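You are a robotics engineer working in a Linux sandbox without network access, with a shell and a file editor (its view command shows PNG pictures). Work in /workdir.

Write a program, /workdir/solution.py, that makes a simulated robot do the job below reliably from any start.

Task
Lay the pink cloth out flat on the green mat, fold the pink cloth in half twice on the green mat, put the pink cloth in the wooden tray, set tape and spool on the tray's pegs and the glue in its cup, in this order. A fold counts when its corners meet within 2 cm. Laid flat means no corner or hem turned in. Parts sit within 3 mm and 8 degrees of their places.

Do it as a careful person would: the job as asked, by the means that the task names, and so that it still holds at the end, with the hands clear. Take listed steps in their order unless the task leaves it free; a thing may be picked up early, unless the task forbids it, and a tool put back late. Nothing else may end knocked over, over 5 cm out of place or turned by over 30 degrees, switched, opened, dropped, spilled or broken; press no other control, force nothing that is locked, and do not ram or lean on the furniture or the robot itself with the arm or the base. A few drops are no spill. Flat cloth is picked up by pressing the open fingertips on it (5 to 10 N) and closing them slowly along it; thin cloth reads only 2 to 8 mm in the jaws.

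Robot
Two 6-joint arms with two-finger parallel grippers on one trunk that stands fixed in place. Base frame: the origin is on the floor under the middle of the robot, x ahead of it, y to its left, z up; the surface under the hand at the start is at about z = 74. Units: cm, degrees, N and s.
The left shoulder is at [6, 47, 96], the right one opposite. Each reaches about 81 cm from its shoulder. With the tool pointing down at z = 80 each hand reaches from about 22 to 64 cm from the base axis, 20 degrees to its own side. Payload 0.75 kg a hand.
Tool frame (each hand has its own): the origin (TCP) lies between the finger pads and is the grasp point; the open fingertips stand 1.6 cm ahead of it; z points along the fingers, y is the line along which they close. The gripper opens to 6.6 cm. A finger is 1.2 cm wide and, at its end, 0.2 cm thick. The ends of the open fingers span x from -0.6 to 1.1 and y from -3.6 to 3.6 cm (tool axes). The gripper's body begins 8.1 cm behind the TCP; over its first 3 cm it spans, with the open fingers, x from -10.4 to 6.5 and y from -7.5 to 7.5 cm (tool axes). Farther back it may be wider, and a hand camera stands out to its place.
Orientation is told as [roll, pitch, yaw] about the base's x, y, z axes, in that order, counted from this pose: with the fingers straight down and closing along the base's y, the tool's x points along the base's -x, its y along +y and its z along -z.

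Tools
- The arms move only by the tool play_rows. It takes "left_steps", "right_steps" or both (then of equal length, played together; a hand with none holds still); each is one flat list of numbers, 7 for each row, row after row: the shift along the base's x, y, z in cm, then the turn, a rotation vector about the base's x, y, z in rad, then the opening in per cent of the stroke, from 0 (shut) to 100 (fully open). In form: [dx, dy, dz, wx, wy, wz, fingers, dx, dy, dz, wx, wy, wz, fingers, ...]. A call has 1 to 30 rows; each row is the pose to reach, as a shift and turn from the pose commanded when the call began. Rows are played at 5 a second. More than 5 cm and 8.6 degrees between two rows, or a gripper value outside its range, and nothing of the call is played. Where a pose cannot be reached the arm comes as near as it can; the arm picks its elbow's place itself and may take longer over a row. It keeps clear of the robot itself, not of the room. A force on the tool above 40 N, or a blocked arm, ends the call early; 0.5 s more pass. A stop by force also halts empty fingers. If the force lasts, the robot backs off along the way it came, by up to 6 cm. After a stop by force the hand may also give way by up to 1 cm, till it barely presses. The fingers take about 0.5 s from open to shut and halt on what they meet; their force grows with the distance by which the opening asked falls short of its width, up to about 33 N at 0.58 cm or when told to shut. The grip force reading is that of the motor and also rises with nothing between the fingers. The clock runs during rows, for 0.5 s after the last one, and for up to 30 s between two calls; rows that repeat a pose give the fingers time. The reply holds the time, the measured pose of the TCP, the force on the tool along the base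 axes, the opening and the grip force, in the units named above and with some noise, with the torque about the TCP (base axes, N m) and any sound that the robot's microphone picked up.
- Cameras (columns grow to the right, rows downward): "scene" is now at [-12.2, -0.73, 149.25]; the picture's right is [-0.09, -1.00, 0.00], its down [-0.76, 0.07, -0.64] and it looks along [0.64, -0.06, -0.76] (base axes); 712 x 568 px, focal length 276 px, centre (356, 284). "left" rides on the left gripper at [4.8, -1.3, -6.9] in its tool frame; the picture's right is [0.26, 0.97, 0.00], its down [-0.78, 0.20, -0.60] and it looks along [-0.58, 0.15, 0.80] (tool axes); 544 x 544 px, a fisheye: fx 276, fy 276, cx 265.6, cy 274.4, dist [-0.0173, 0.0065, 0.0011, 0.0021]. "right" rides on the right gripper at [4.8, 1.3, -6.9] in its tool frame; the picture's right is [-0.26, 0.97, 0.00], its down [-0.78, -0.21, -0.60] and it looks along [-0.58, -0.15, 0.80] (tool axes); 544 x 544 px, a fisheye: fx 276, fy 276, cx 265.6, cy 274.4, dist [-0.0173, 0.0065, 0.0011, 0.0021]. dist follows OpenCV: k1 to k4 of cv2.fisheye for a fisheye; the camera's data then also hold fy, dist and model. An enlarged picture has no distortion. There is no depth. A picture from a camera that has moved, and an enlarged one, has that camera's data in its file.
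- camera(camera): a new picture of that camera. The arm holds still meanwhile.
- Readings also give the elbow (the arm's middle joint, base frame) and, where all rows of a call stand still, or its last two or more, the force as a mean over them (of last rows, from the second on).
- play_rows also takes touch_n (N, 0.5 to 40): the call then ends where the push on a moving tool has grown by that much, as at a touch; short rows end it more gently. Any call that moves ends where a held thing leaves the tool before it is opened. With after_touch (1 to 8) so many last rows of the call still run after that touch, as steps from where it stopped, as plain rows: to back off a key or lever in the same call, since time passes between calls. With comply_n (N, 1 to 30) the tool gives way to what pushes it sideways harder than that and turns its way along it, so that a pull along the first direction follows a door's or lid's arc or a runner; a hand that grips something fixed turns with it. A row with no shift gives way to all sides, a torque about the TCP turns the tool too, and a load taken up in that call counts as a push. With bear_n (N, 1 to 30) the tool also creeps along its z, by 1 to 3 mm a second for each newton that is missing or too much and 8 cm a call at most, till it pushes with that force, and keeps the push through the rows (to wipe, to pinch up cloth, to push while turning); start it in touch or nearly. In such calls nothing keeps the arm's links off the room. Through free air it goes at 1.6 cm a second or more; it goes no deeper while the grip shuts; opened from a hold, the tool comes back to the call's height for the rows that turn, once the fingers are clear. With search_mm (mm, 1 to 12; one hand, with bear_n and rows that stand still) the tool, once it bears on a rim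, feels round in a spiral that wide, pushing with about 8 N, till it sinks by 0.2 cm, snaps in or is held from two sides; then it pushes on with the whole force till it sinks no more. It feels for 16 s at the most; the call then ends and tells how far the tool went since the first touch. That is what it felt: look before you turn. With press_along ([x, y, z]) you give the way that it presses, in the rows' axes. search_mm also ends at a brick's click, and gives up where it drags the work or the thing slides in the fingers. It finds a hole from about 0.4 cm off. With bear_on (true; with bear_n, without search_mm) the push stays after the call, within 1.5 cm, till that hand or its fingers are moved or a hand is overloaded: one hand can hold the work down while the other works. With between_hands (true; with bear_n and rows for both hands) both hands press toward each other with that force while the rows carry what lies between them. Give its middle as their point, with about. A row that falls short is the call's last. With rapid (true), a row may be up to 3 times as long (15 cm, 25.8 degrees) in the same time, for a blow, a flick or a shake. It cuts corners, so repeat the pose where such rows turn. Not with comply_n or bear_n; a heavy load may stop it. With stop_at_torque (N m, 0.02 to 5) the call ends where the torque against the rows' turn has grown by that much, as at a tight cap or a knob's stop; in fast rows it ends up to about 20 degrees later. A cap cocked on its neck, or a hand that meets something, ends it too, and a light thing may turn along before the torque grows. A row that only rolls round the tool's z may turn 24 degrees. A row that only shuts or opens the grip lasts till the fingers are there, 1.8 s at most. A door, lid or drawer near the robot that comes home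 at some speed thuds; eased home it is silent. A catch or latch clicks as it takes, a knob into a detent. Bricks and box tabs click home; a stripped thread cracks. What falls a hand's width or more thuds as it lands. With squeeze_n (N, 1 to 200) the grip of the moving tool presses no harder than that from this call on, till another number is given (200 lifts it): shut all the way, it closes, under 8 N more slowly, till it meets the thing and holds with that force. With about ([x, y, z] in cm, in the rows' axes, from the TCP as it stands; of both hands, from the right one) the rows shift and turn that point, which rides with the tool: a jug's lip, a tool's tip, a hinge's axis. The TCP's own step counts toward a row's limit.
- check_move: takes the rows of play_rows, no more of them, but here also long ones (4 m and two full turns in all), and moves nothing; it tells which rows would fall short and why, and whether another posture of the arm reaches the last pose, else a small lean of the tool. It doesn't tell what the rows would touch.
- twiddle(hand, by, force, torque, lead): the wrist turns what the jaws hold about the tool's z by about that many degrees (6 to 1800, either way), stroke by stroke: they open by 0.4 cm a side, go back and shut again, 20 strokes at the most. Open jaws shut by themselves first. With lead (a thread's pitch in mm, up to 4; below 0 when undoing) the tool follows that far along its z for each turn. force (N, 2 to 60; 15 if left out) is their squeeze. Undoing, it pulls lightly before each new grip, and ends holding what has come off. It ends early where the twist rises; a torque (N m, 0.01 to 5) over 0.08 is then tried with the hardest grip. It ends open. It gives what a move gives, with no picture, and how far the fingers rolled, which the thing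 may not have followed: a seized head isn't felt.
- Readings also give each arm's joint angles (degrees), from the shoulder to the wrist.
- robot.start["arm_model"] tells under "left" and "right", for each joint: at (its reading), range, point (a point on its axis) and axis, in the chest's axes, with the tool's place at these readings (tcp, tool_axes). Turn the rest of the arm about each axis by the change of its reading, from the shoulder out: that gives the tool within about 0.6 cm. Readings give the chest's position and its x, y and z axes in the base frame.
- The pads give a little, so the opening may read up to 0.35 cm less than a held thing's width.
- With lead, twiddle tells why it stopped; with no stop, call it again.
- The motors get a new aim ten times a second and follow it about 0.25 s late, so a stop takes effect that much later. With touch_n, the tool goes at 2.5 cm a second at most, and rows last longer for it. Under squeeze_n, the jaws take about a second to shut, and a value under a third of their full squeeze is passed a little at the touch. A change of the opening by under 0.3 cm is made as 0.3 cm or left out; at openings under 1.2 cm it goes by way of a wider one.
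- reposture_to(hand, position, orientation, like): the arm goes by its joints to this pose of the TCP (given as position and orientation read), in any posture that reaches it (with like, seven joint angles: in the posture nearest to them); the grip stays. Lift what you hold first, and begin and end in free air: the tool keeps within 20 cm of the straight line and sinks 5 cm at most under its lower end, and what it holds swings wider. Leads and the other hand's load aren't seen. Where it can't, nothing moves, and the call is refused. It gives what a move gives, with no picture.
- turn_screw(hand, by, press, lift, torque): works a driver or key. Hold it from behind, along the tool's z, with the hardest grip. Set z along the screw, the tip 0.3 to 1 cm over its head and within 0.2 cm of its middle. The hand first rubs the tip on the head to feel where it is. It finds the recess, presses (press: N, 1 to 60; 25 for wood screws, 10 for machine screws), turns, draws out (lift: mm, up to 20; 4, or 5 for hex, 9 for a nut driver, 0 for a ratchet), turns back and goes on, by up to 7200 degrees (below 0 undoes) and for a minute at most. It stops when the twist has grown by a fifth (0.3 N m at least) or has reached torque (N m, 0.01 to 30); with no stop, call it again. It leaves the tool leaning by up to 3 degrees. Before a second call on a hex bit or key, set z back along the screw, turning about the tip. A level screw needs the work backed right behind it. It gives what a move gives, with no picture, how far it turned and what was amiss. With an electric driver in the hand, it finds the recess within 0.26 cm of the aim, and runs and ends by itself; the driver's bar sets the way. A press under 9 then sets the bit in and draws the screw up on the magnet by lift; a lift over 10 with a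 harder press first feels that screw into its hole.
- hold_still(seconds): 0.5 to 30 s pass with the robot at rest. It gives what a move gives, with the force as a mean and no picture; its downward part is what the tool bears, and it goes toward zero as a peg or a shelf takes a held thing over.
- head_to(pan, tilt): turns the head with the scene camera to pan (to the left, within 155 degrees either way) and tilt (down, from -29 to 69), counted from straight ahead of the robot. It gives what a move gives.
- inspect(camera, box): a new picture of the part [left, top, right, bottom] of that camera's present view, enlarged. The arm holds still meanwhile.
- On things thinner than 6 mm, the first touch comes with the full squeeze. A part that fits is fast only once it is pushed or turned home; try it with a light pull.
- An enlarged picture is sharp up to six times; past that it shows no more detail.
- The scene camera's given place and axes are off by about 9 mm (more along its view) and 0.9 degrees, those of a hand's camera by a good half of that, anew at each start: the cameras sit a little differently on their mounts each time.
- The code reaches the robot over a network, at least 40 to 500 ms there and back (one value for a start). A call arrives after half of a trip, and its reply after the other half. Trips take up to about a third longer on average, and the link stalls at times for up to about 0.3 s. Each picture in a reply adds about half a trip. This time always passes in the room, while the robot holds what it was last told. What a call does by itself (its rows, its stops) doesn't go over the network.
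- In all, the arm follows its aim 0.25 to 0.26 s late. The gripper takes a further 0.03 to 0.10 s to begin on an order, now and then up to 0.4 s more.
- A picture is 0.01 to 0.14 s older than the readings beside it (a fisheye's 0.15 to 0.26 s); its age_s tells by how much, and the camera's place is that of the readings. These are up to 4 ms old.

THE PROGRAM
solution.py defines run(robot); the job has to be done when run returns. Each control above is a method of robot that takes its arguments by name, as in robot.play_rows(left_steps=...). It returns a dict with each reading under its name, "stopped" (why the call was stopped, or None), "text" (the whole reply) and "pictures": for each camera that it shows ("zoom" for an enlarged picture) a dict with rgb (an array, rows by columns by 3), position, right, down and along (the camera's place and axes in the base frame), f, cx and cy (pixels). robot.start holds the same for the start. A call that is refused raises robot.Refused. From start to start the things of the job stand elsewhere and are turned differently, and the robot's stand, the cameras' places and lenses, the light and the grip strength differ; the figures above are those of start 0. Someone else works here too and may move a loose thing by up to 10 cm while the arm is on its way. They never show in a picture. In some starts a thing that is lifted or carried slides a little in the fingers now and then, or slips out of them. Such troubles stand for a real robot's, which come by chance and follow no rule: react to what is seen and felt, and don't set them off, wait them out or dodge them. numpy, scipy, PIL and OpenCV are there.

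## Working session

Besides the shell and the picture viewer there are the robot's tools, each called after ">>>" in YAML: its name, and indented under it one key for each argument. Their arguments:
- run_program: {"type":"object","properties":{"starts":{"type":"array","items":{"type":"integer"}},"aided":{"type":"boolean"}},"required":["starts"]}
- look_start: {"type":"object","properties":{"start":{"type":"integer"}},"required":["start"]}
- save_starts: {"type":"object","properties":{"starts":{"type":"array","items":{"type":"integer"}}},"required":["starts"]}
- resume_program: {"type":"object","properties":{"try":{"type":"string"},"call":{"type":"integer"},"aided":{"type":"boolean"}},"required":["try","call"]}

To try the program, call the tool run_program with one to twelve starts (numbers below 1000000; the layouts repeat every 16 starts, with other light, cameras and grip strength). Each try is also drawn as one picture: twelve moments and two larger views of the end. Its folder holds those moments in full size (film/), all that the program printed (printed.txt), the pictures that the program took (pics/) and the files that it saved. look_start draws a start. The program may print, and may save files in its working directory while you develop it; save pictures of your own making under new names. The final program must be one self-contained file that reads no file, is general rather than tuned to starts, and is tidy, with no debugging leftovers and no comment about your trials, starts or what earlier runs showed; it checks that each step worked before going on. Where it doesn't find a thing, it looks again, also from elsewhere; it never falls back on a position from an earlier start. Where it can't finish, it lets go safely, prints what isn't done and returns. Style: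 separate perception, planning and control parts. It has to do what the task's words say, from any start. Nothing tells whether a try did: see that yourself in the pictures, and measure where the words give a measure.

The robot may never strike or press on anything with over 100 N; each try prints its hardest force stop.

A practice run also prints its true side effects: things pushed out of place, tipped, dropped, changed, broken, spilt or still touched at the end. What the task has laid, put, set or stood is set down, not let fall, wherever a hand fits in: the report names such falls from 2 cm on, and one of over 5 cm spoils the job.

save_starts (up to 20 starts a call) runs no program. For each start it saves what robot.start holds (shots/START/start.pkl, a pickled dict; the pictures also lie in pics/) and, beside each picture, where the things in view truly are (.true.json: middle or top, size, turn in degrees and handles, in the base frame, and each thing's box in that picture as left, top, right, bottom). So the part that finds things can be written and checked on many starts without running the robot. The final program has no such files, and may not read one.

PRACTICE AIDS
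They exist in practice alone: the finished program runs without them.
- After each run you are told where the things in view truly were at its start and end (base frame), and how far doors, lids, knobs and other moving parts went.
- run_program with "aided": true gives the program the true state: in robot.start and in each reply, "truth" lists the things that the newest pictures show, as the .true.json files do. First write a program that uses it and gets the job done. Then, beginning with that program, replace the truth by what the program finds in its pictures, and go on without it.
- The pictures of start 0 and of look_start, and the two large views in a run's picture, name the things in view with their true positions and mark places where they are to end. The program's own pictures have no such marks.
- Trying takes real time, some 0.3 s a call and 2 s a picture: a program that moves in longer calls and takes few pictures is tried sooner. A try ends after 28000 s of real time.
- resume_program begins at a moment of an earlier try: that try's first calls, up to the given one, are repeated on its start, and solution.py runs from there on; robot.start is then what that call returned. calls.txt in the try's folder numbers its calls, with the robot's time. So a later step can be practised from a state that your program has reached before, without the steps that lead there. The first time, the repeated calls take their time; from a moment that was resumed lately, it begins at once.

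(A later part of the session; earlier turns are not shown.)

```bash
cd /workdir && cat src/75_fold.py src/90_parts.py src/95_job.py; cat dev/build.sh dev/hooks.py dev/f1.py dev/last.sh; ls dev
```

```text
class Folder(ClothHands):
    """Folds the cloth by taking it up at both ends of the crease, so that its halves hang together."""
    HANG = CLOTH / 2 - 3.0       # from the fingertips to the hems
    HALF_WAY = 14.0              # from the first grip on the second crease to the other one

    def __init__(self, rig, patience):
        super().__init__(rig)
        self.patience = patience

    def checked(self, folds):
        sheet = Sheet(self.look(), self.rig.mat)
        if sheet.flaw_as_folded(folds) > self.patience or sheet.extent > MAT_HALF:
            raise Trouble(f"fold {folds} does not lie true")
        return sheet

    def take_edges(self, sheet, edges, inset, facing):
        """Pinches up the middles of these edges, one a hand, with the hands facing inward (1) or outward (-1)."""
        rig = self.rig
        pinches = {side: pinch_at(rig.arms[side], sheet.edge_middle(k) + inset * sheet.inwards[k],
                                  bearing(facing * sheet.inwards[k])) for side, k in edges.items()}
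        if not all(pinches.values()):
            raise Trouble("the cloth is out of reach")
        closer = self.look_closely(sheet.outline, {side: pinch.place for side, pinch in pinches.items()})
        if any(close is None or abs(close.depth(pinches[side].middle) - inset) > 1.0 for side, close in closer.items()):
            return False
        rig.pinch(pinches, exact=True)
        return self.lift(pinches, 1.5)

    def take_crease(self, sheet, edges, inset, facing):
        for _ in range(3):
            if self.take_edges(sheet, edges, inset, facing):
                return
            self.release(*edges)
            before, sheet = sheet, Sheet(self.look(), self.rig.mat)
            if np.abs(sheet.sides - before.sides).max() > 1.0:
                break
        raise Trouble("the crease could not be picked up")

    def lay(self, pair, way, end, back, drag):
        """Hangs the cloth up, and lays it down toward end, dragging it that far so that its layers lie taut."""
        rig, lean = self.rig, 28.0 * back
        pair.follow(pair.places(pair.middle, self.HANG + 3.8, pair.way),
                    pair.places(end + (self.HANG + drag) * back, self.HANG + 2.5, way), speed=2.5, settle=3)
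        pair.follow(pair.places(end + (drag + 1.5) * back, 3.8, way, lean), pair.places(end, 1.1, way, lean),
                    speed=2.0, settle=1)
        rig.fingers(SIDES, 2.5)
        pair.follow(*[{side: rig.place(side).moved(at(-2.5 * back, rise)) for side in SIDES} for rise in (2.5, 8.0)], speed=1.5)
        rig.park(*SIDES)

    def fold_once(self, sheet):
        """The crease runs from left to right and ends up on the far side."""
        mat = self.rig.mat
        self.take_crease(sheet, {"left": 0, "right": 2}, 1.6, 1.0)
        pair, ahead = Pair(self.rig), toward(mat.yaw)
        middle = spot_on_mat(mat, (40.5, -5.5), (CLOTH / 4, CLOTH / 2))
        self.lay(pair, pair.square, middle + ahead * (CLOTH / 4 - 1.5), -ahead, 6.0)
        return self.checked(1)

    def fold_again(self, strip):
        """The right hand lifts the middle of the first crease; the left one shuts on the ridge that this raises."""
        rig = self.rig
        self.take_crease(strip, {"right": 3}, 0.9, -1.0)
        rig.go("right", rig.place("right").at_height(MAT_Z + 6.0), speed=1.5, settle=2)
        grip = rig.tips("right")[:2]
        along = unit(Sheet(self.look(), rig.mat).middles[1] - grip)
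        ridge = Place(at(grip + (self.HALF_WAY - 0.5) * along, MAT_Z + 0.8), bearing(-along), 28.0)
        rig.go("left", *[ridge.moved(at(3.0 * along, rise)) for rise in (14.0, 6.0)], opening=STROKE, settle=1)
        rig.go("left", ridge, speed=1.5, settle=1)
        rig.reach("left", ridge, 0.25)
        if rig.fingers(["left"], *np.linspace(5.5, 0.0, 6), 0.0):
            rig.fingers(["left"], 0.0, 0.0)
        if len(self.holding()) < 2:
            raise Trouble("the ridge is not in both hands")
        pair = Pair(rig)
        pair.span, pair.tilts = self.HALF_WAY + 0.8, {side: rig.aim[side].tilt for side in SIDES}
        pair.follow(pair.places(pair.middle, 8.0, pair.way), speed=2.5)
        back = toward(70.0)
        middle = spot_on_mat(rig.mat, (42.5, -7.2), CLOTH / 3)
        self.lay(pair, 160.0, middle - back * (CLOTH / 4 - 1.5), back, 10.0)
        return self.checked(2)


class Stower(ClothHands):
    """Scoops up the folded cloth by its crease and draws it into the tray, with the right hand."""
    SIDE = "right"
    ROLL = 30.0

    def run(self, packet, patience):
        rig = self.rig
        for _ in range(4):
            tray = rig.find_tray()
            try:
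                if self.scoop(packet):
                    self.draw_into(tray)
            except Trouble as trouble:
                print("stowing:", trouble)
            self.put_down()
            tray = rig.find_tray()
            outline = find_cloth(rig.table_view(tray.origin, 22.0), tray.origin, 22.0, TRAY_Z + 0.4)
            if outline is not None and Sheet(outline, tray).extent < TRAY_HALF - 0.5:
                if Sheet(outline, tray).flaw_as_folded(2) < patience + 0.3:
                    return
            packet = Sheet(self.look(), rig.mat)
            if np.abs(tray.to_local(packet.outline.points)).max(1).min() < TRAY_HALF + 4.0:
                self.fetch(packet.outline, tray)
                break
            if packet.flaw_as_folded(2) > patience:
                break
        raise Trouble("the cloth does not lie folded in the tray")

    def scoop(self, packet):
        rig, side = self.rig, self.SIDE
        point, inward = packet.edge_middle(2), packet.inwards[2]
        place = scoop_place(rig.arms[side], point, inward, self.ROLL, 3.5)
        close = self.look_closely(packet.outline, {side: Place(at(point, MAT_Z), place.heading)})[side]
        if close is None or abs(close.depth(point)) > 1.0:
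            return False
        rig.go(side, place.moved(6.0 * UP), place, opening=3.5, settle=2)
        rig.reach(side, place, 0.3, tries=1)
        rig.press({side: 4.2 * inward}, 2.0)
        if rig.fingers([side], 2.0, 1.0, 0.0, 0.0):
            rig.fingers([side], 0.0, 0.0)
        return self.lift([side], 2.0)

    def draw_into(self, tray):
        """The cloth trails on the table and over the rim, so that its layers stay together."""
        rig, side = self.rig, self.SIDE

        def place(x, y, z):
            return Place(at(tray.to_base([x, y]), z), tray.yaw, 0.0, self.ROLL)

        high = MAT_Z + 7.0
        rig.go(side, rig.place(side).at_height(high), place(1.0, 25.0, high), speed=2.0)
        tray = fit_tray(rig.table_view(tray.to_base([-16.0, 0.0]), 20.0), tray) or rig.find_tray(park=False)
        rig.go(side, place(1.0, 13.0, high), speed=2.0)
        low = place(1.0, -7.25, TRAY_Z + 1.3)
        rig.go(side, place(1.0, -0.25, TRAY_Z + 4.8), low, speed=1.5, settle=1)
        rig.fingers([side], 2.0)
        rig.go(side, place(1.0, -9.25, TRAY_Z + 2.8), place(1.0, -10.75, TRAY_Z + 6.3), place(1.0, -10.75, TRAY_Z + 13.0),
               speed=1.0)

    def fetch(self, outline, tray):
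        """Takes a cloth that lies badly in or by the tray back to the mat."""
        rig, side = self.rig, self.SIDE
        spots = np.mgrid[-7.0:7.1:1.0, -7.0:30.1:1.0].reshape(2, -1).T
        spots = tray.to_base(spots[np.abs(spots[:, 1] - TRAY_HALF) > 5.0])
        spot = max(spots, key=outline.depth)
        pinch = pinch_at(rig.arms[side], spot, tray.yaw)
        if pinch is None or outline.depth(spot) < 0.0:
            return
        rig.go(side, pinch.place.moved(10.0 * UP))
        rig.pinch({side: pinch._replace(place=pinch.place.moved(0.6 * UP))})
        if self.lift([side], 28.0):
            over_mat = Place(at(rig.mat.origin, MAT_Z + 28.0), tray.yaw)
            rig.go(side, over_mat, over_mat.moved([0.0, -10.0, -24.0]), may_stop=True)
        self.put_down()


# ======================================================================== the job: parts

class Hold(NamedTuple):
    """A held part's foot and axis in the tool's axes, the foot counted from the fingertips."""
    foot: np.ndarray
    axis: np.ndarray


class Setter:
    """Sets the parts on their pegs and in the cup, with the right hand."""
    SIDE = "right"

    def __init__(self, rig):
        self.rig, self.arm = rig, rig.arms[self.SIDE]
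        self.tray = None

    def survey(self):
        """Finds the tray, and where the parts stand."""
        rig = self.rig
        rig.park(self.SIDE)
        centre = rig.mat.to_base([0.0, -38.0])
        view = rig.table_view(centre, (28.0, 30.0), 10.0)
        self.tray = find_tray(view, centre)
        if self.tray is None:
            raise Trouble("the tray is not in view")
        standing = {}
        for part in PARTS:
            foot = find_part(view, part, self.tray.to_base([-14.0, 0.0]), 32.0)
            if foot is not None and self.level_at(foot) != TABLE_Z:
                foot = find_part(view, part, foot, 2.0, self.level_at(foot))
            if foot is not None:
                standing[part] = foot
        return standing

    def level_at(self, xy):
        x, y = self.tray.to_local(xy)
        if TRAY_NEAR - 1.0 < x < TRAY_HALF and abs(y) < TRAY_HALF + 1.0:
            return TRAY_Z
        return MAT_Z if np.abs(self.rig.mat.to_local(xy)).max() < MAT_HALF else TABLE_Z

    def is_seated(self, part, foot):
        return foot is not None and norm(self.tray.to_local(foot) - part.seat) < 0.35

    def run(self):
        for _ in range(7):
            try:
                standing = self.survey()
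                todo = [part for part in PARTS if not self.is_seated(part, standing.get(part))]
                if not todo:
                    return
                if todo[0] not in standing:
                    raise Trouble(f"the {todo[0].name} is not in view")
                foot = standing.pop(todo[0])
                self.set(todo[0], foot, Room(self.arm, self.tray, standing))
            except Trouble as trouble:
                print("setting:", trouble)
                self.let_go()
        raise Trouble("not all parts are in their places")

    def let_go(self):
        rig = self.rig
        rig.fingers([self.SIDE], min(max(rig.width(self.SIDE) + 1.2, 4.5), STROKE))

    def set(self, part, foot, room):
        rig, side = self.rig, self.SIDE
        hold = self.pick(part, foot, room)
        above = self.over_seat(part, hold, part.lip + 0.7)
        rig.go(side, *room.route(part, rig.place(side), above), speed=2.0, settle=2)
        if not any(self.insert(part, hold) for _ in range(3)):
            raise Trouble(f"the {part.name} does not go home")
        rig.fingers([side], grasp_opening(part))
        rig.go(side, rig.place(side).moved((part.height - part.grip + 2.0) * UP), speed=1.5)

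    def pick(self, part, expected, room):
        rig, side = self.rig, self.SIDE
        grasp = room.grasp(part, expected)
        above = grasp.at_height(expected[2] + max(part.height, 3.0) + 1.5)
        if part.height > 5.0:
            above = above.moved(at(-3.0 * toward(above.heading), 0.0))
        rig.go(side, above.at_height(TABLE_Z + 15.0), above, opening=STROKE, settle=2)
        foot = refit_part(rig.hand_view(side), part, expected)
        if foot is None:
            raise Trouble(f"the {part.name} is not where it was")
        grasp = grasp._replace(p=foot + part.grip * UP)
        rig.opening[side] = grasp_opening(part)
        rig.home_in(side, grasp.at_height(foot[2] + part.height + 0.5), 0.2)
        rig.go(side, grasp, speed=1.0, settle=1)
        rig.fingers([side], 0.0, 0.0, squeeze_n=part.squeeze)
        if abs(rig.width(side) - 2 * part.radius + 0.2) > 0.5:
            raise Trouble(f"the {part.name} is not in the hand")
        R = rig.pose(side)[1]
        return Hold((foot - rig.tips(side)) @ R * [1, 0, 1], UP @ R * [1, 0, 1])

    def over_seat(self, part, hold, height):
        """The place at which the held part stands upright, this high over its seat."""
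        tilt = math.degrees(math.atan2(-hold.axis[0], -hold.axis[2]))
        place = Place(at(self.tray.to_base(part.seat), TRAY_Z + height), self.tray.yaw, tilt)
        return place.moved(-self.arm.rotation(place) @ hold.foot)

    def sight(self, part, hold):
        """Sees the tray and the held part in one picture; returns how the part is held."""
        rig = self.rig
        view, tips, R = rig.hand_view(self.SIDE), rig.tips(self.SIDE), rig.pose(self.SIDE)[1]
        self.tray = fit_tray(view, self.tray) or self.tray
        foot, axis, share = fit_part(view, part, tips + R @ hold.foot, turn("z", rig.aim[self.SIDE].heading),
                                     (0.2, 0.05, 0.06, 0.003, 0.02))
        if share < 0.35:
            raise Trouble(f"the {part.name} has shifted in the hand")
        return Hold((foot - tips) @ R, axis @ R)

    def height_over_seat(self, hold):
        return (self.rig.tips(self.SIDE) + self.rig.pose(self.SIDE)[1] @ hold.foot)[2] - TRAY_Z

    def insert(self, part, hold):
        """One try at lowering the part onto its seat; after a miss it is over the seat again."""
        rig, side = self.rig, self.SIDE
        hold = self.sight(part, hold)
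        rig.home_in(side, self.over_seat(part, hold, part.lip + 0.3), 0.08)
        rig.sink(side, 1.2, touch_n=5.0)
        if self.height_over_seat(hold) > part.lip - 0.55:
            rig.fingers([side], 0.0, 0.0, 0.0, bear_n=6.0, search_mm=3, press_along=[0, 0, -1])
        hold = self.sight(part, hold)
        if self.height_over_seat(hold) > part.lip - 0.55:
            rig.go(side, self.over_seat(part, hold, part.lip + 0.7), speed=1.0, settle=2)
            return False
        rig.go(side, self.over_seat(part, hold, 0.0), speed=0.6, settle=1, may_stop=True)
        return True


# ======================================================================== the whole job

def fold_and_stow(rig, todo):
    """Takes the cloth through its steps; where one fails, the cloth is spread out afresh."""
    steps = list(todo)
    for patience in (1.0, 1.1, 1.3, 1.6, 2.0):
        todo[:] = steps
        sheet = Spreader(rig).run()
        todo.pop(0)
        folder = Folder(rig, patience)
        try:
            packet = folder.fold_again(folder.fold_once(sheet))
            todo.pop(0)
            Stower(rig).run(packet, patience)
            todo.pop(0)
            return
        except Trouble as trouble:
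            print("starting over with the cloth:", trouble)
            folder.put_down()
    raise Trouble("the cloth keeps failing")


def run(robot):
    rig = Rig(robot)
    todo = ["lay the cloth out flat", "fold it twice", "put it in the tray", "set tape, spool and glue"]
    try:
        rig.calibrate()
        fold_and_stow(rig, todo)
        Setter(rig).run()
    except (Trouble, robot.Refused) as trouble:
        print(f"gave up ({trouble}); not done: {', '.join(todo)}")
        rig.let_go_safely()
#!/bin/bash
cd /workdir; cat src/*.py dev/$1.py dev/harness.py > solution.py; python3 -m py_compile solution.py; python3 -m pyflakes solution.py 2>/dev/null | head
np.set_printoptions(precision=2, suppress=True, linewidth=250)
Pinch.contacts = lambda s: [s.middle + k * toward(s.place.heading + 90.0) * s.width / 2 for k in (1, -1)]
def _tc():
    t = _truth("pink cloth"); return t and np.array(t["own_corners"])
_wrap(Spreader, "take", lambda r, w, o, corners, style: print("  take", [(s, c.xy, round(c.angle)) for s, c in corners.items()], "style", style.width, style.both_on_cloth, "->", r, [w.rig.width(s) for s in SIDES]))
def _fingers_after(r, rig, sides, *o, **k):
    if "bear_n" in k and "search_mm" not in k: print("   pull", sides, "span %.1f" % norm(rig.tips("left") - rig.tips("right")), [rig.reply[s + "_wrist_force"] for s in SIDES], [rig.width(s) for s in SIDES])
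_wrap(Rig, "fingers", _fingers_after)
def _stage(w, *a, _n=""):
    p = Pair(w.rig); print(_n.upper(), "span %.1f way %.0f" % (p.span, p.way), [w.rig.width(s) for s in SIDES])
for _n in ("open_from_corner", "lay_from_side", "lay_from_hem", "lay_flat"): _wrap(Spreader, _n, None, lambda w, *a, _n=_n: _stage(w, _n=_n))
for _n in ("fold_once", "fold_again", "lay"): _wrap(Folder, _n, None, lambda w, *a, _n=_n: _stage(w, _n="F_" + _n))
for _n in ("scoop", "draw_into", "fetch"): _wrap(Stower, _n, None, lambda w, *a, _n=_n: _stage(w, _n="S_" + _n))
def _shape(s): return "cover %.3f sides %s diag %s dents %s cham %s ext %.1f" % (s.cover, s.sides, s.diagonals, s.dents, s.chamfers, s.extent)
def _flat_after(r, w, s):
    c = _tc(); x = ""
    if c is not None:
        i = [int(np.argmin(np.linalg.norm(c[:, :2] + _S.get("shift", 0) - p, axis=1))) for p in s.corners]; c = c[i]
        x = "TRUE open %s sides %s z %s" % (_truth("pink cloth")["lies_open"], np.linalg.norm(c - np.roll(c, -1, 0), axis=1).round(1), (c[:, 2] - 74.3).round(1))
    if s.cover > 0.6: print("  flat?", r, "flaw %.2f" % s.flaw_as_open(), _shape(s), x)
_wrap(Spreader, "is_flat", _flat_after)
def _fold_after(r, s, folds):
    c = _tc(); x = ""
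    if c is not None:
        d = np.linalg.norm(c[:, None] - c, axis=2); x = "TRUE gap %.1f" % (np.sort(d, 1)[:, 1].max() if folds == 1 else d.max()) + " rel " + str((c - at(s.corners[1] - _S.get("shift", 0), 74.3)).round(1).tolist())
    print("  folded?", folds, "flaw %.2f" % r, _shape(s), x)
_wrap(Sheet, "flaw_as_folded", _fold_after)
_wrap(Rig, "press", lambda r, rig, slides, force, opening=None: opening is None and print("    pressed", [(s, rig.tips(s), rig.reply[s + "_wrist_force"]) for s in slides]))
def _time_limit(*a, **k):
    if _S["t"] > globals().get("_LIMIT", 1e9): raise SystemError("time")
for _n in ("open_from_corner", "lay_from_hem"): _wrap(Spreader, _n, None, _time_limit)
_PN = {'tape': 'narrow green tape roll', 'spool': 'copper wire spool', 'glue': 'small white glue bottle'}
def _show_part(view, part, foot, axis, text):
    t = _truth(_PN[part.name]); im = view.rgb.copy(); lean = Rotation.align_vectors([axis], [UP])[0].as_matrix()
    for u in view.pixels(foot + rings_seen(part, part.rims, (view.p - foot) @ lean, 24)[0] @ lean.T): cv2.circle(im, u.round().astype(int).tolist(), 1, (255, 0, 255), -1)
    if _S.get("tray"):
        for u in view.pixels(np.array([at(_S["tray"].to_base(p), TRAY_Z) for p in [(TRAY_NEAR, y) for y in range(-12, 13)] + [(x, y) for x in range(-21, -12) for y in (-12.5, 12.5)]])): cv2.circle(im, u.round().astype(int).tolist(), 1, (0, 255, 255), -1)
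    print("   fit", part.name, _save(part.name, im), text, "axis", np.degrees(axis[:2]), "local", _S.get("tray") and _S["tray"].to_local(foot) - part.seat, "z %.2f" % foot[2], "truth", t and (t["centre"], t["tilt"]))
_wrap(globals(), "fit_part", lambda r, view, part, foot, axes, spread: view.lens is not None and spread is not UPRIGHT and _show_part(view, part, r[0], r[1], "moved %s share %.2f" % (r[0] - foot, r[2])))
_wrap(globals(), "refit_part", lambda r, view, part, e: _show_part(view, part, e if r is None else r, UP, "refit %s" % (None if r is None else r - e)))
def _tray_after(r, view, tray):
    if r: _S["tray"] = r
    if view.lens is not None: print("   tray", r and (r.origin - tray.origin, round(r.yaw - tray.yaw, 2)))
_wrap(globals(), "fit_tray", _tray_after)
_wrap(Setter, "survey", lambda r, w: print("SURVEY", [(p.name, w.tray.to_local(f) - p.seat, _truth(_PN[p.name]) and (_truth(_PN[p.name])["centre"], _truth(_PN[p.name])["tilt"])) for p, f in r.items()]))
_wrap(Room, "grasp", lambda r, room, part, foot: print("  grasp", part.name, r, "clear %.2f" % room.hand_clearance(r, grasp_opening(part))))
_wrap(Setter, "pick", lambda r, w, *a: print("  picked", w.rig.width("right"), r))
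_wrap(Setter, "insert", lambda r, w, *a: print("  inserted", r))
_wrap(Rig, "sink", lambda r, rig, side, *a, **k: print("     sink", r, rig.tips(side) - rig.aim[side].p, rig.reply[side + "_wrist_force"], rig.width(side)))
_LIMIT = 600
#!/bin/bash
# usage: last.sh N [cols] [width] [pattern]  - logs of the last N runs and a montage of their pictures
cd /workdir; date +%H:%M; n=${1:-1}; rs=$(ls -d runs/* | tail -$n)
for r in $rs; do echo "== $r"; grep -v "   pull \[" $r/log.txt | cut -c1-${W:-250}; done
rm -f /tmp/m.png; f=""; for r in $rs; do f="$f $(ls $r/d*${4:-}*.jpg 2>/dev/null)"; done
python3 dev/mont.py /tmp/m.png ${2:-4} ${3:-400} $f
a1.py
a2.py
a3.py
a4.py
a5.py
a6.py
b1.py
brief.py
build.sh
cam.py
e1.py
e2.py
e3.py
e4.py
f1.py
grid.py
h1.py
harness.py
hooks.py
last.sh
lib0.py
load.py
m1.py
mock.py
mont.py
p1.py
p2.py
queue
r1.py
r10.py
r11.py
r12.py
r2.py
r3.py
r4.py
r5.py
r6.py
r7.py
r8.py
r9.py
t1.py
t2.py
t3.py
t4.py
t5.py
t6.py
t7.py
```

```bash
cd /workdir && sed -n 1,288p dev/r8.py
```

```text
def hv(rig, side, name="hv"):
    v = rig.hand_view(side); _save(name, v.rgb); return v

def wide(rig, name="wide", c=(45.0, -5.0), half=(24.0, 24.0), h=10.0):
    _save(name, rig.table_view(np.array(c), half, h).rgb)

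def fin(w):
    w.rig.park(*SIDES); s = Sheet(w.look(), w.rig.mat); w.is_flat(s); return s

def touch(rig, side, xy, heading, width, tilt=None):
    arm = rig.arms[side]
    place = arm.allowed(Place(at(xy, MAT_Z + 0.8), heading))
    place = place._replace(tilt=arm.level_tilt(at(xy, MAT_Z + 3), place.heading) or 0.0)
    now = rig.place(side)
    rig.go(side, now.at_height(max(now.p[2], MAT_Z + 6)), place.moved(5 * UP), place, opening=width, settle=1)

def hold(rig, side, xy, force=5.0):
    touch(rig, side, xy, -SIGN[side] * 0.0, 3.0)
    rig.fingers([side], *[3.0] * 10, bear_n=force, press_along=[0, 0, -1], bear_on=True)

def wipe(rig, side, xy, inward, force=3.0, depth=7.0, width=0.0):
    h = bearing(inward) + 90.0
    h = min((h, h - 180.0, h + 180.0), key=abs)
    touch(rig, side, xy + depth * inward, h, width)
    n = 12; shares = np.r_[np.zeros(10), np.linspace(0, 1, n + 1)[1:], 1, 1]
    rig.play({side: np.c_[np.outer(shares, -(depth + 1.0) * inward), np.zeros((len(shares), 4)), np.full(len(shares), width)]}, bear_n=force, press_along=[0, 0, -1])
    print("  wiped", side, rig.tips(side) - at(xy, MAT_Z), rig.reply[side + "_wrist_force"])
    rig.go(side, rig.place(side).moved(5 * UP))

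def iron(w, force=3.0, depth=7.0, width=0.0):
    rig = w.rig; s = Sheet(w.look(), rig.mat); c = s.corners.mean(0)
    for side, ks in (("right", (2, 3)), ("left", (0, 1))):
        hold(rig, OTHER[side], c + [0, -SIGN[side] * 6.0], force + 2)
        for k in ks: wipe(rig, side, s.corners[k], unit(c - s.corners[k]), force, depth, width)
        rig.park(*SIDES)

def closeups(w):
    rig = w.rig; s = Sheet(w.look(), rig.mat)
    for k in (0, 3, 1, 2):
        v = rig.table_view(s.corners[k], 6.0, 2.0); _save("zoom%d" % k, v.rgb)

def run(robot):
    q = open("/workdir/dev/queue").read().strip().split("\n"); open("/workdir/dev/queue", "w").write("\n".join(q[1:]))
    rig = _restore(robot, "049"); w = Spreader(rig); print(q[0]); eval(q[0])

def blade(arm, point, way, roll, width, front, z=0.0, tilt=0.0):
    """lower fingertip's outer edge at point"""
    place = Place(at(point, MAT_Z + z), bearing(way) - 90.0 * front, tilt, roll * front)
    R = arm.rotation(place)
    return place.moved(R[:, 1] * np.sign(R[2, 1]) * (width / 2 + 0.2) + 0.6 * abs(R[2, 0]) * UP)

def sc(w, x, rolls, runs, force=2.0, width=6.6, speed=0.6, gap=1.3, tilt=0.0, s="left"):
    rig = w.rig; o = w.look(); pt = o.farthest(lambda p: SIGN[s] * p[:, 1] - 5 * np.abs(p[:, 0] - x)).xy; way = np.array([0.0, -SIGN[s]])
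    def B(d, roll, z=0.0): return blade(rig.arms[s], pt + d * way, way, roll, width, -SIGN[s], z, tilt)
    rig.go(s, B(-gap, rolls[0], 5.0), B(-gap, rolls[0], 0.4), opening=width, settle=1)
    rig.play({s: [[0, 0, 0, 0, 0, 0, width]] * 12}, bear_n=force, press_along=[0, 0, -1])
    z = rig.tips(s) - B(-gap, rolls[0]).p; print("SC", x, rolls, runs, force, tilt, "touch", z, rig.reply[s + "_wrist_force"])
    for k, (d, r) in enumerate(zip(runs, rolls)):
        z0 = (rig.tips(s) - rig.aim[s].p)[2] + rig.aim[s].p[2] - B(0, abs(rig.aim[s].roll)).p[2]
        rig.go(s, B(d, r, z0), speed=speed, bear_n=force, press_along=[0, 0, -1], may_stop=True)
        print("    at", d, rig.tips(s) - B(d, r).p, rig.reply[s + "_wrist_force"])
    hv(rig, s, s[0] + "hv")
    rig.go(s, B(-2.5, rolls[-1], 0.5), B(-6, rolls[-1], 6.0), speed=1.5, may_stop=True)

def tc(rig, text, save=True):
    v = rig.table_view(np.array([44.0, -5.0]), (20.0, 24.0), 18.0)
    if save: _save("wide", v.rgb)
    c = np.array(_truth("pink cloth")["own_corners"]) + at(_S["shift"], -74.3); o = _S["order"]; c = c[o]
    print("  TC", text, "far-near L", c[0] - c[1], "R", c[3] - c[2], "nearL", c[1], "nearR", c[2], "tips", [(rig.tips(s) - [0, 0, 74.3]).round(1) for s in SIDES])

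def f1(w, inset=1.6, width=6.0, force=6.0, drag=6.0, roll=28.0, stretch=0.0, pics=True, way=1.0):
    rig = w.rig; sh = Sheet(w.look(), rig.mat)
    c = np.array(_truth("pink cloth")["own_corners"])[:, :2] + _S["shift"]; _S["order"] = [int(np.argmin(np.linalg.norm(c - p, axis=1))) for p in sh.corners]
    pins = {s: pinch_at(rig.arms[s], sh.edge_middle(k) + inset * sh.inwards[k], bearing(sh.inwards[k]), width) for s, k in (("left", 0), ("right", 2))}
    rig.follow({s: [p.place.moved(8 * UP)] for s, p in pins.items()}, opening=width)
    tc(rig, "flat", False); rig.pinch(pins, force); tc(rig, "pinched", False)
    if pics: [hv(rig, s) for s in SIDES]
    pair = Pair(rig); pair.span += stretch; H = 14.5; back = -way * toward(rig.mat.yaw); end = np.array([41.0, pair.middle[1]]) - back * 7.2; lean = roll * back
    pair.follow(pair.places(pair.middle, 8.0, pair.way), speed=2.5, settle=1); tc(rig, "8 up", False)
    pair.follow(pair.places(pair.middle, H + 3.8, pair.way), speed=2.5, settle=3); tc(rig, "hang", pics)
    if pics: [hv(rig, s) for s in SIDES]
    pair.follow(pair.places(end + (H + drag) * back, H + 2.5), speed=2.5, settle=3); tc(rig, "start", False)
    pair.follow(pair.places(end + (drag + 8) * back, 10.4, None, lean / 2), speed=2.0, settle=1); tc(rig, "half", pics)
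    pair.follow(pair.places(end + (drag + 1.5) * back, 3.8, None, lean), speed=2.0, settle=1); tc(rig, "low", False)
    pair.follow(pair.places(end, 1.1, None, lean), speed=2.0, settle=1); tc(rig, "end", pics)
    rig.fingers(SIDES, 2.5)
    pair.follow(*[{s: rig.place(s).moved(at(-2.5 * back, rise)) for s in SIDES} for rise in (2.5, 8.0)], speed=1.5)
    rig.park(*SIDES); tc(rig, "free"); Sheet(w.look(), rig.mat).flaw_as_folded(1)

def relay(w, d=6.0, s=2.2, width=5.0, k=1, force=3.0, extra=1.0, pics=True, stretch=1.0, lean=0.0, f=None):
    rig = w.rig; sh = Sheet(w.look(), rig.mat)
    n = sh.inwards[k]; cs = dict(zip(SIDES, (sh.corners[1], sh.corners[2]) if k == 1 else (sh.corners[0], sh.corners[3])))
    t = unit(cs["right"] - cs["left"])
    pins = {x: pinch_at(rig.arms[x], cs[x] + d * n + SIGN[x] * s * t, bearing(SIGN[x] * t), width) for x in SIDES}
    print("pins", pins)
    rig.follow({x: [p.place.moved(8 * UP)] for x, p in pins.items()}, opening=width)
    rig.pinch(pins)
    pair = Pair(rig); pair.span += stretch; H = CLOTH - d - width / 2; f = d - width / 2 if f is None else f
    trail = toward(rig.mat.yaw) * (1 if k == 1 else -1); middle = spot_on_mat(rig.mat, (45.5, -2.0), CLOTH / 2)
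    apex = middle - trail * (CLOTH / 2 - d)
    end = apex + trail * (width / 2 + extra)           # where the shut tips rest with no slack
    pair.follow(pair.places(pair.middle, 8.0, pair.way), pair.places(middle, H + 3.5), pair.places(end + (H + 5.0) * trail, H + 2.5), settle=3)
    if pics: wide(rig, "hang", (50, -2), (26, 26), 30)
    pair.follow(pair.places(end + 6.0 * trail, f + 3.0), pair.places(end, f + 0.8, None, -lean * trail), speed=2.5)
    if pics: wide(rig, "low", (42, -2), (20, 24), 8)
    pair.follow(pair.places(end + f * trail, 0.9), speed=1.2, settle=1)
    if pics: wide(rig, "down", (42, -2), (20, 24), 8)
    rig.press({x: -trail * (f + width / 2 + extra) + SIGN[x] * toward(pair.square) * 0.0 for x in SIDES}, force, width)
    if pics: wide(rig, "opened", (42, -2), (20, 24), 8)
    rig.follow({x: [rig.place(x).moved(5 * UP)] for x in SIDES}, speed=1.5)
    fin(w)

def drag(w, k=1, extra=2.0, force=3.0, d=1.8, s=2.0, out=0.7, D=None):
    rig = w.rig; sh = Sheet(w.look(), rig.mat)
    n = toward(rig.mat.yaw) * (1 if k == 1 else -1); cs = dict(zip(SIDES, (sh.corners[1], sh.corners[2]) if k == 1 else (sh.corners[0], sh.corners[3])))
    t = unit(cs["right"] - cs["left"])
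    pins = {x: pinch_at(rig.arms[x], cs[x] + d * n + SIGN[x] * s * t, bearing(SIGN[x] * t), 0.0) for x in SIDES}
    rig.follow({x: [p.place.moved(8 * UP), p.place.moved(0.8 * UP)] for x, p in pins.items()}, opening=0.0, settle=1)
    run = {x: (CLOTH - sh.sides[j] + extra if D is None else D) for x, j in zip(SIDES, (0, 2))}
    steps = int(max(run.values()) / 0.8) + 1; shares = np.r_[np.zeros(10), np.linspace(0, 1, steps + 1)[1:], 1]
    rig.play({x: np.c_[np.outer(shares, -n * run[x] - SIGN[x] * out * t), np.zeros((len(shares), 5))] for x in SIDES}, bear_n=force, press_along=[0, 0, -1])
    print("dragged", run, [rig.tips(x) - pins[x].place.p for x in SIDES], [rig.reply[x + "_wrist_force"] for x in SIDES])
    rig.follow({x: [rig.place(x).moved(5 * UP)] for x in SIDES}, speed=1.5)
    fin(w)

def relay2(w, d=6.0, s=2.2, width=5.0, k=1, lean=35.0, low=1.6, out=3.0, pics=True, stretch=1.0, pressed=False):
    rig = w.rig; sh = Sheet(w.look(), rig.mat)
    n = sh.inwards[k]; cs = dict(zip(SIDES, (sh.corners[1], sh.corners[2]) if k == 1 else (sh.corners[0], sh.corners[3])))
    t = unit(cs["right"] - cs["left"])
    pins = {x: pinch_at(rig.arms[x], cs[x] + d * n + SIGN[x] * s * t, bearing(SIGN[x] * t), width) for x in SIDES}
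    rig.follow({x: [p.place.moved(8 * UP)] for x, p in pins.items()}, opening=width)
    rig.pinch(pins)
    pair = Pair(rig); pair.span += stretch; H = CLOTH - d - width / 2; f = d - width / 2
    trail = toward(rig.mat.yaw) * (1 if k == 1 else -1); middle = spot_on_mat(rig.mat, (45.5, -2.0), CLOTH / 2) + 1.5 * trail
    end = middle - trail * (CLOTH / 2 - d - width / 2)
    pair.follow(pair.places(pair.middle, 8.0, pair.way), pair.places(middle, H + 3.5), pair.places(end + (H + 4.0) * trail, H + 2.5), settle=3)
    pair.follow(pair.places(end + 4.0 * trail, f + 3.0, None, -lean * trail), pair.places(end, f + 1.0, None, -lean * trail), pair.places(end + 0.5 * trail, low, None, -lean * trail), speed=2.5, settle=1)
    if pics: wide(rig, "low", (42, -2), (20, 24), 8)
    rig.fingers(SIDES, 2.0)
    rig.follow({x: [rig.place(x).moved(at(2.5 * trail * 0, 3.0)), rig.place(x).moved(7 * UP)] for x in SIDES}, speed=1.5)
    fin(w)

def relay3(w, d=6.0, s=2.2, width=5.0, lean=25.0, pics=True, stretch=1.0, x=25.5):
    rig = w.rig; sh = Sheet(w.look(), rig.mat)
    n = sh.inwards[1]; cs = dict(zip(SIDES, (sh.corners[1], sh.corners[2])))
    t = unit(cs["right"] - cs["left"])
    pins = {x: pinch_at(rig.arms[x], cs[x] + d * n + SIGN[x] * s * t, bearing(SIGN[x] * t), width) for x in SIDES}
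    rig.follow({x: [p.place.moved(8 * UP)] for x, p in pins.items()}, opening=width)
    rig.pinch(pins)
    pair = Pair(rig); pair.span += stretch; H = CLOTH - d - width / 2
    back = toward(rig.mat.yaw); middle = spot_on_mat(rig.mat, (45.5, -2.0), CLOTH / 2); end = np.array([x + 1.5, middle[1]])
    pair.follow(pair.places(pair.middle, 8.0, pair.way), pair.places(middle, H + 3.5), pair.places(end + (H + 6.0) * back, H + 2.5), settle=3)
    pair.follow(pair.places(end + 7.5 * back, 3.8, None, lean * back), pair.places(end, 1.1, None, lean * back), speed=2.5, settle=1)
    rig.fingers(SIDES, 2.5)
    pair.follow(*[{s: rig.place(s).moved(at(-1.5 * back, rise)) for s in SIDES} for rise in (2.5, 8.0)], speed=1.5)
    fin(w)

def drag(w, k=3, D=12.0, force=2.0, d=1.8, s=2.0, out=0.7):
    rig = w.rig; sh = Sheet(w.look(), rig.mat)
    n = toward(rig.mat.yaw) * (1 if k == 1 else -1); cs = dict(zip(SIDES, (sh.corners[1], sh.corners[2]) if k == 1 else (sh.corners[0], sh.corners[3])))
    t = unit(cs["right"] - cs["left"]); a = {}; b = {}
    for x in SIDES:
        p = cs[x] + d * n + SIGN[x] * s * t; q = p - n * D - SIGN[x] * out * t; h = rig.arms[x].azimuth(q)
        tilt = rig.arms[x].level_tilt(at(q, MAT_Z + 3), h)
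        edge = turn("ZY", [h, -tilt]) @ TOOL_DOWN @ [0.55 * np.clip(tilt / 6.0, -1.0, 1.0), 0.0, 0.0]
        a[x] = Place(at(p, MAT_Z) - edge, h, tilt); b[x] = q - p
    rig.follow({x: [p.moved(8 * UP), p.moved(0.8 * UP)] for x, p in a.items()}, opening=0.0, settle=1)
    steps = min(int(D / 0.8) + 1, 19); shares = np.r_[np.zeros(10), np.linspace(0, 1, steps + 1)[1:], 1]
    rig.play({x: np.c_[np.outer(shares, b[x]), np.zeros((len(shares), 5))] for x in SIDES}, bear_n=force, press_along=[0, 0, -1])
    print("dragged", [p.tilt for p in a.values()], [rig.tips(x) - a[x].p for x in SIDES], [rig.reply[x + "_wrist_force"] for x in SIDES])
    rig.follow({x: [rig.place(x).moved(5 * UP)] for x in SIDES}, speed=1.5)
    fin(w)

def nip(w, sh, side, k, u, close=0.0, squeeze=200, wait=0.5, force=6.0, width=5.0, corner=False):
    rig = w.rig; a, b = sh.corners[k], sh.corners[(k + 1) % 4]; n = sh.inwards[k]
    p = a + u * unit(b - a)
    if corner: p = a; n = unit(sh.corners.mean(0) - a)
    pin = plan_pinch(rig.arms[side], Corner(p, n, 90.0), AT_TIP._replace(width=width))
    rig.go(side, rig.place(side).at_height(84), pin.place.moved(6 * UP), pin.place.moved(0.6 * UP), opening=width, settle=1)
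    shares = np.r_[np.zeros(12), np.linspace(0, 1, 8)[1:], 1, 1]; rig.opening[side] = close
    rig.play({side: np.c_[np.outer(shares, pin.slide), np.zeros((len(shares), 4)), width + shares * (close - width)]}, bear_n=force, press_along=[0, 0, -1], squeeze_n=squeeze)
    rig.go(side, rig.place(side).moved(at(-2.5 * n, 2.5)), speed=1.5, may_stop=True)
    rig.reply = rig.robot.hold_still(seconds=wait)
    print("nip", side, k, u, close, squeeze, wait, force, "w", rig.width(side), "grip", rig.reply[side + "_gripper_force"])
    rig.go(side, rig.place(side).moved(at(-3.0 * n, 0.0)), speed=1.1, opening=4.0)
    rig.go(side, rig.place(side).moved(6 * UP))
    return rig.tips(side)

def niptest(w, tests):
    rig = w.rig
    for side, k, u, kw in tests:
        sh = Sheet(w.look(), rig.mat); nip(w, sh, side, k, u, **kw); rig.park(side)
        p = sh.corners[k] + u * unit(sh.corners[(k + 1) % 4] - sh.corners[k])
        _save("zoom", rig.table_view(p, 7.0, 2.0).rgb)
    fin(w)

def relay4(w, s=1.6, width=5.0, k=3, stretch=0.8, off=0.8, low=2.5, draw=4.0, side=0.0, lean=0.0, zoom=True):
    rig = w.rig; sh = Sheet(w.look(), rig.mat)
    n = sh.inwards[k]; cs = dict(zip(SIDES, (sh.corners[1], sh.corners[2]) if k == 1 else (sh.corners[0], sh.corners[3])))
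    t = unit(cs["right"] - cs["left"]); pins = {}
    for x in SIDES:
        m = cs[x] + (width / 2 - off) * n + SIGN[x] * s * t
        opts = [p for p in (pinch_at(rig.arms[x], m, bearing(f * SIGN[x] * t), width) for f in (1, -1)) if p]
        pins[x] = opts[0]._replace(slide=0.3 * width * n)
    print([p.place for p in pins.values()])
    rig.follow({x: [p.place.moved(8 * UP)] for x, p in pins.items()}, opening=width)
    rig.pinch(pins)
    pair = Pair(rig); pair.span += stretch; H = CLOTH - width + off
    back = toward(rig.mat.yaw) * (1 if k == 1 else -1); middle = spot_on_mat(rig.mat, (45.5, -2.0), CLOTH / 2); end = middle - back * (CLOTH / 2 - width + off + 1.0)
    start = np.array([72.0 if k == 1 else 24.0, middle[1]])
    pair.follow(pair.places(pair.middle, 8.0, pair.way), pair.places(middle, H + 3.5), pair.places(start, H + 2.5), settle=3)
    pair.follow(pair.places(start - 2 * back, H - 1.0), pair.places(end + 9.0 * back, 6.0, None, -lean * back), pair.places(end, low, None, -lean * back), speed=2.5)
    pair.follow({x: rig.place(x).moved(at(-draw * back + side * SIGN[x] * toward(pair.square), 0.0)) for x in SIDES}, speed=1.1, opening=4.0)
    fin(w)
    sh = Sheet(w.look(), rig.mat)
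    for j in ((1, 2) if k == 1 else (0, 3)): _save("zoom", rig.table_view(sh.corners[j], 7.0, 2.0).rgb)

def pat(w, side, corner, n, spots, force=5.0):
    rig = w.rig
    for depth, width in spots:
        opts = [p for p in (pinch_at(rig.arms[side], corner + depth * n, bearing(f * n), width) for f in (1, -1)) if p]
        pin = min(opts, key=lambda p: abs(p.place.tilt))
        rig.go(side, rig.place(side).at_height(max(rig.tips(side)[2], MAT_Z + 3.0)), pin.place.moved(3.0 * UP), pin.place.moved(0.8 * UP), opening=width, settle=1)
        rig.press({side: np.zeros(2)}, force)
    rig.park(side)

def pats(w, ks, spots):
    rig = w.rig
    for k in ks:
        sh = Sheet(w.look(), rig.mat); c = sh.corners[k]
        _save("zoom", rig.table_view(c, 6.0, 2.0).rgb)
        pat(w, "left" if k < 2 else "right", c, unit(sh.corners.mean(0) - c), spots)
        _save("zoom", rig.table_view(c, 6.0, 2.0).rgb)
    fin(w)

def relay5(w, width=4.0, k=1, stretch=2.0, margin=0.85, pressed=True, low=1.0, force=2.0, tilt=0.0, fwd=1.5):
    rig = w.rig; sh = Sheet(w.look(), rig.mat); mid = sh.corners.mean(0)
    cs = dict(zip(SIDES, (sh.corners[1], sh.corners[2]) if k == 1 else (sh.corners[0], sh.corners[3]))); pins = {}
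    depth = width / 2 + margin * 1.41
    for x in SIDES:
        n = unit(mid - cs[x]); opts = [p for p in (pinch_at(rig.arms[x], cs[x] + depth * n, bearing(f * n), width) for f in (1, -1)) if p]
        pins[x] = opts[0]
    rig.follow({x: [p.place.moved(8 * UP)] for x, p in pins.items()}, opening=width)
    rig.pinch(pins)
    pair = Pair(rig); inset = (depth + width / 2) / 1.41; pair.span = CLOTH - 2 * inset + 0.6; H = CLOTH - inset
    back = toward(rig.mat.yaw) * (1 if k == 1 else -1); middle = spot_on_mat(rig.mat, (45.5, -2.0), CLOTH / 2); end = middle - back * (CLOTH / 2 - inset)
    start = np.array([72.0 if k == 1 else 24.0, middle[1]])
    pair.follow(pair.places(pair.middle, 8.0, pair.way), pair.places(middle, H + 3.5), pair.places(start, H + 2.5), settle=3)
    wide(rig, "hang", (start[0], -2), (6, 26), 36); c = _tc(); print("   hang sides", np.linalg.norm(c - np.roll(c, -1, 0), axis=1))
    pair.follow(pair.places(start - 2 * back, H - 1.0), pair.places(end + 9.0 * back, 6.0), pair.places(end, low), speed=2.5, settle=1)
    out = {x: fwd * unit(SIGN[x] * toward(pair.square) - back) for x in SIDES}
    if pressed: rig.press(out, force, width + 0.5)
    else: pair.follow({x: rig.place(x).moved(at(out[x], 0.0)) for x in SIDES}, speed=1.1, opening=width)
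    fin(w)
    sh = Sheet(w.look(), rig.mat)
    for j in ((1, 2) if k == 1 else (0, 3)): _save("zoom", rig.table_view(sh.corners[j], 7.0, 2.0).rgb)

def relay6(w, d=9.0, s=2.2, width=5.0, k=1, stretch=1.0, step=None, lean=15.0, pics=True):
    rig = w.rig; sh = Sheet(w.look(), rig.mat)
    n = sh.inwards[k]; cs = dict(zip(SIDES, (sh.corners[1], sh.corners[2]) if k == 1 else (sh.corners[0], sh.corners[3])))
    t = unit(cs["right"] - cs["left"])
    pins = {x: pinch_at(rig.arms[x], cs[x] + d * n + SIGN[x] * s * t, bearing(SIGN[x] * t), width) for x in SIDES}
    rig.follow({x: [p.place.moved(8 * UP)] for x, p in pins.items()}, opening=width)
    rig.pinch(pins)
    pair = Pair(rig); pair.span += stretch; H = CLOTH - d - width / 2; f = d - width / 2; step = 0.7 * f if step is None else step
    trail = toward(rig.mat.yaw) * (1 if k == 1 else -1); middle = spot_on_mat(rig.mat, (45.5, -2.0), CLOTH / 2) + 1.5 * trail
    end = middle + trail * (CLOTH / 2 - H + 1.5)
    pair.follow(pair.places(pair.middle, 8.0, pair.way), pair.places(middle, H + 3.5), pair.places(end + (H + 3.0) * trail, H + 2.5), settle=3)
    pair.follow(pair.places(end + (H - 2.0) * trail, H - 2.0), pair.places(end + 4.0 * trail, f + 3.5), pair.places(end, f + 1.3, None, -lean * trail), speed=2.5, settle=1)
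    pair.follow(pair.places(end + 0.6 * step * trail, 0.7 * f, None, -lean * trail), pair.places(end + step * trail, 1.5, None, -lean * trail), speed=1.5, settle=1)
    if pics: wide(rig, "low", (42, -2), (20, 24), 8)
    rig.fingers(SIDES, 2.5)
    rig.follow({x: [rig.place(x).moved(7 * UP)] for x in SIDES}, speed=1.5)
    fin(w)

def pull(w, k=1, extra=2.0, force=2.0, d=1.6, s=1.8, out=0.7):
    rig = w.rig; sh = Sheet(w.look(), rig.mat)
    n = toward(rig.mat.yaw) * (1 if k == 1 else -1); cs = dict(zip(SIDES, (sh.corners[1], sh.corners[2]) if k == 1 else (sh.corners[0], sh.corners[3])))
    t = unit(cs["right"] - cs["left"])
    pins = {x: pinch_at(rig.arms[x], cs[x] + d * n + SIGN[x] * s * t, bearing(SIGN[x] * t), 0.0) for x in SIDES}
    rig.follow({x: [p.place.moved(8 * UP), p.place.moved(0.8 * UP)] for x, p in pins.items()}, opening=0.0, settle=1)
    run = {x: CLOTH - norm(sh.corners[j] - sh.corners[j + 1]) + extra for x, j in zip(SIDES, (0, 2))}
    steps = min(int(max(run.values()) / 0.8) + 1, 19); shares = np.r_[np.zeros(10), np.linspace(0, 1, steps + 1)[1:], 1]
    rig.play({x: np.c_[np.outer(shares, -n * run[x] - SIGN[x] * out * t), np.zeros((len(shares), 5))] for x in SIDES}, bear_n=force, press_along=[0, 0, -1])
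    print("dragged", run, [rig.tips(x) - pins[x].place.p for x in SIDES])
    rig.follow({x: [rig.place(x).moved(5 * UP)] for x in SIDES}, speed=1.5)
    fin(w)
```

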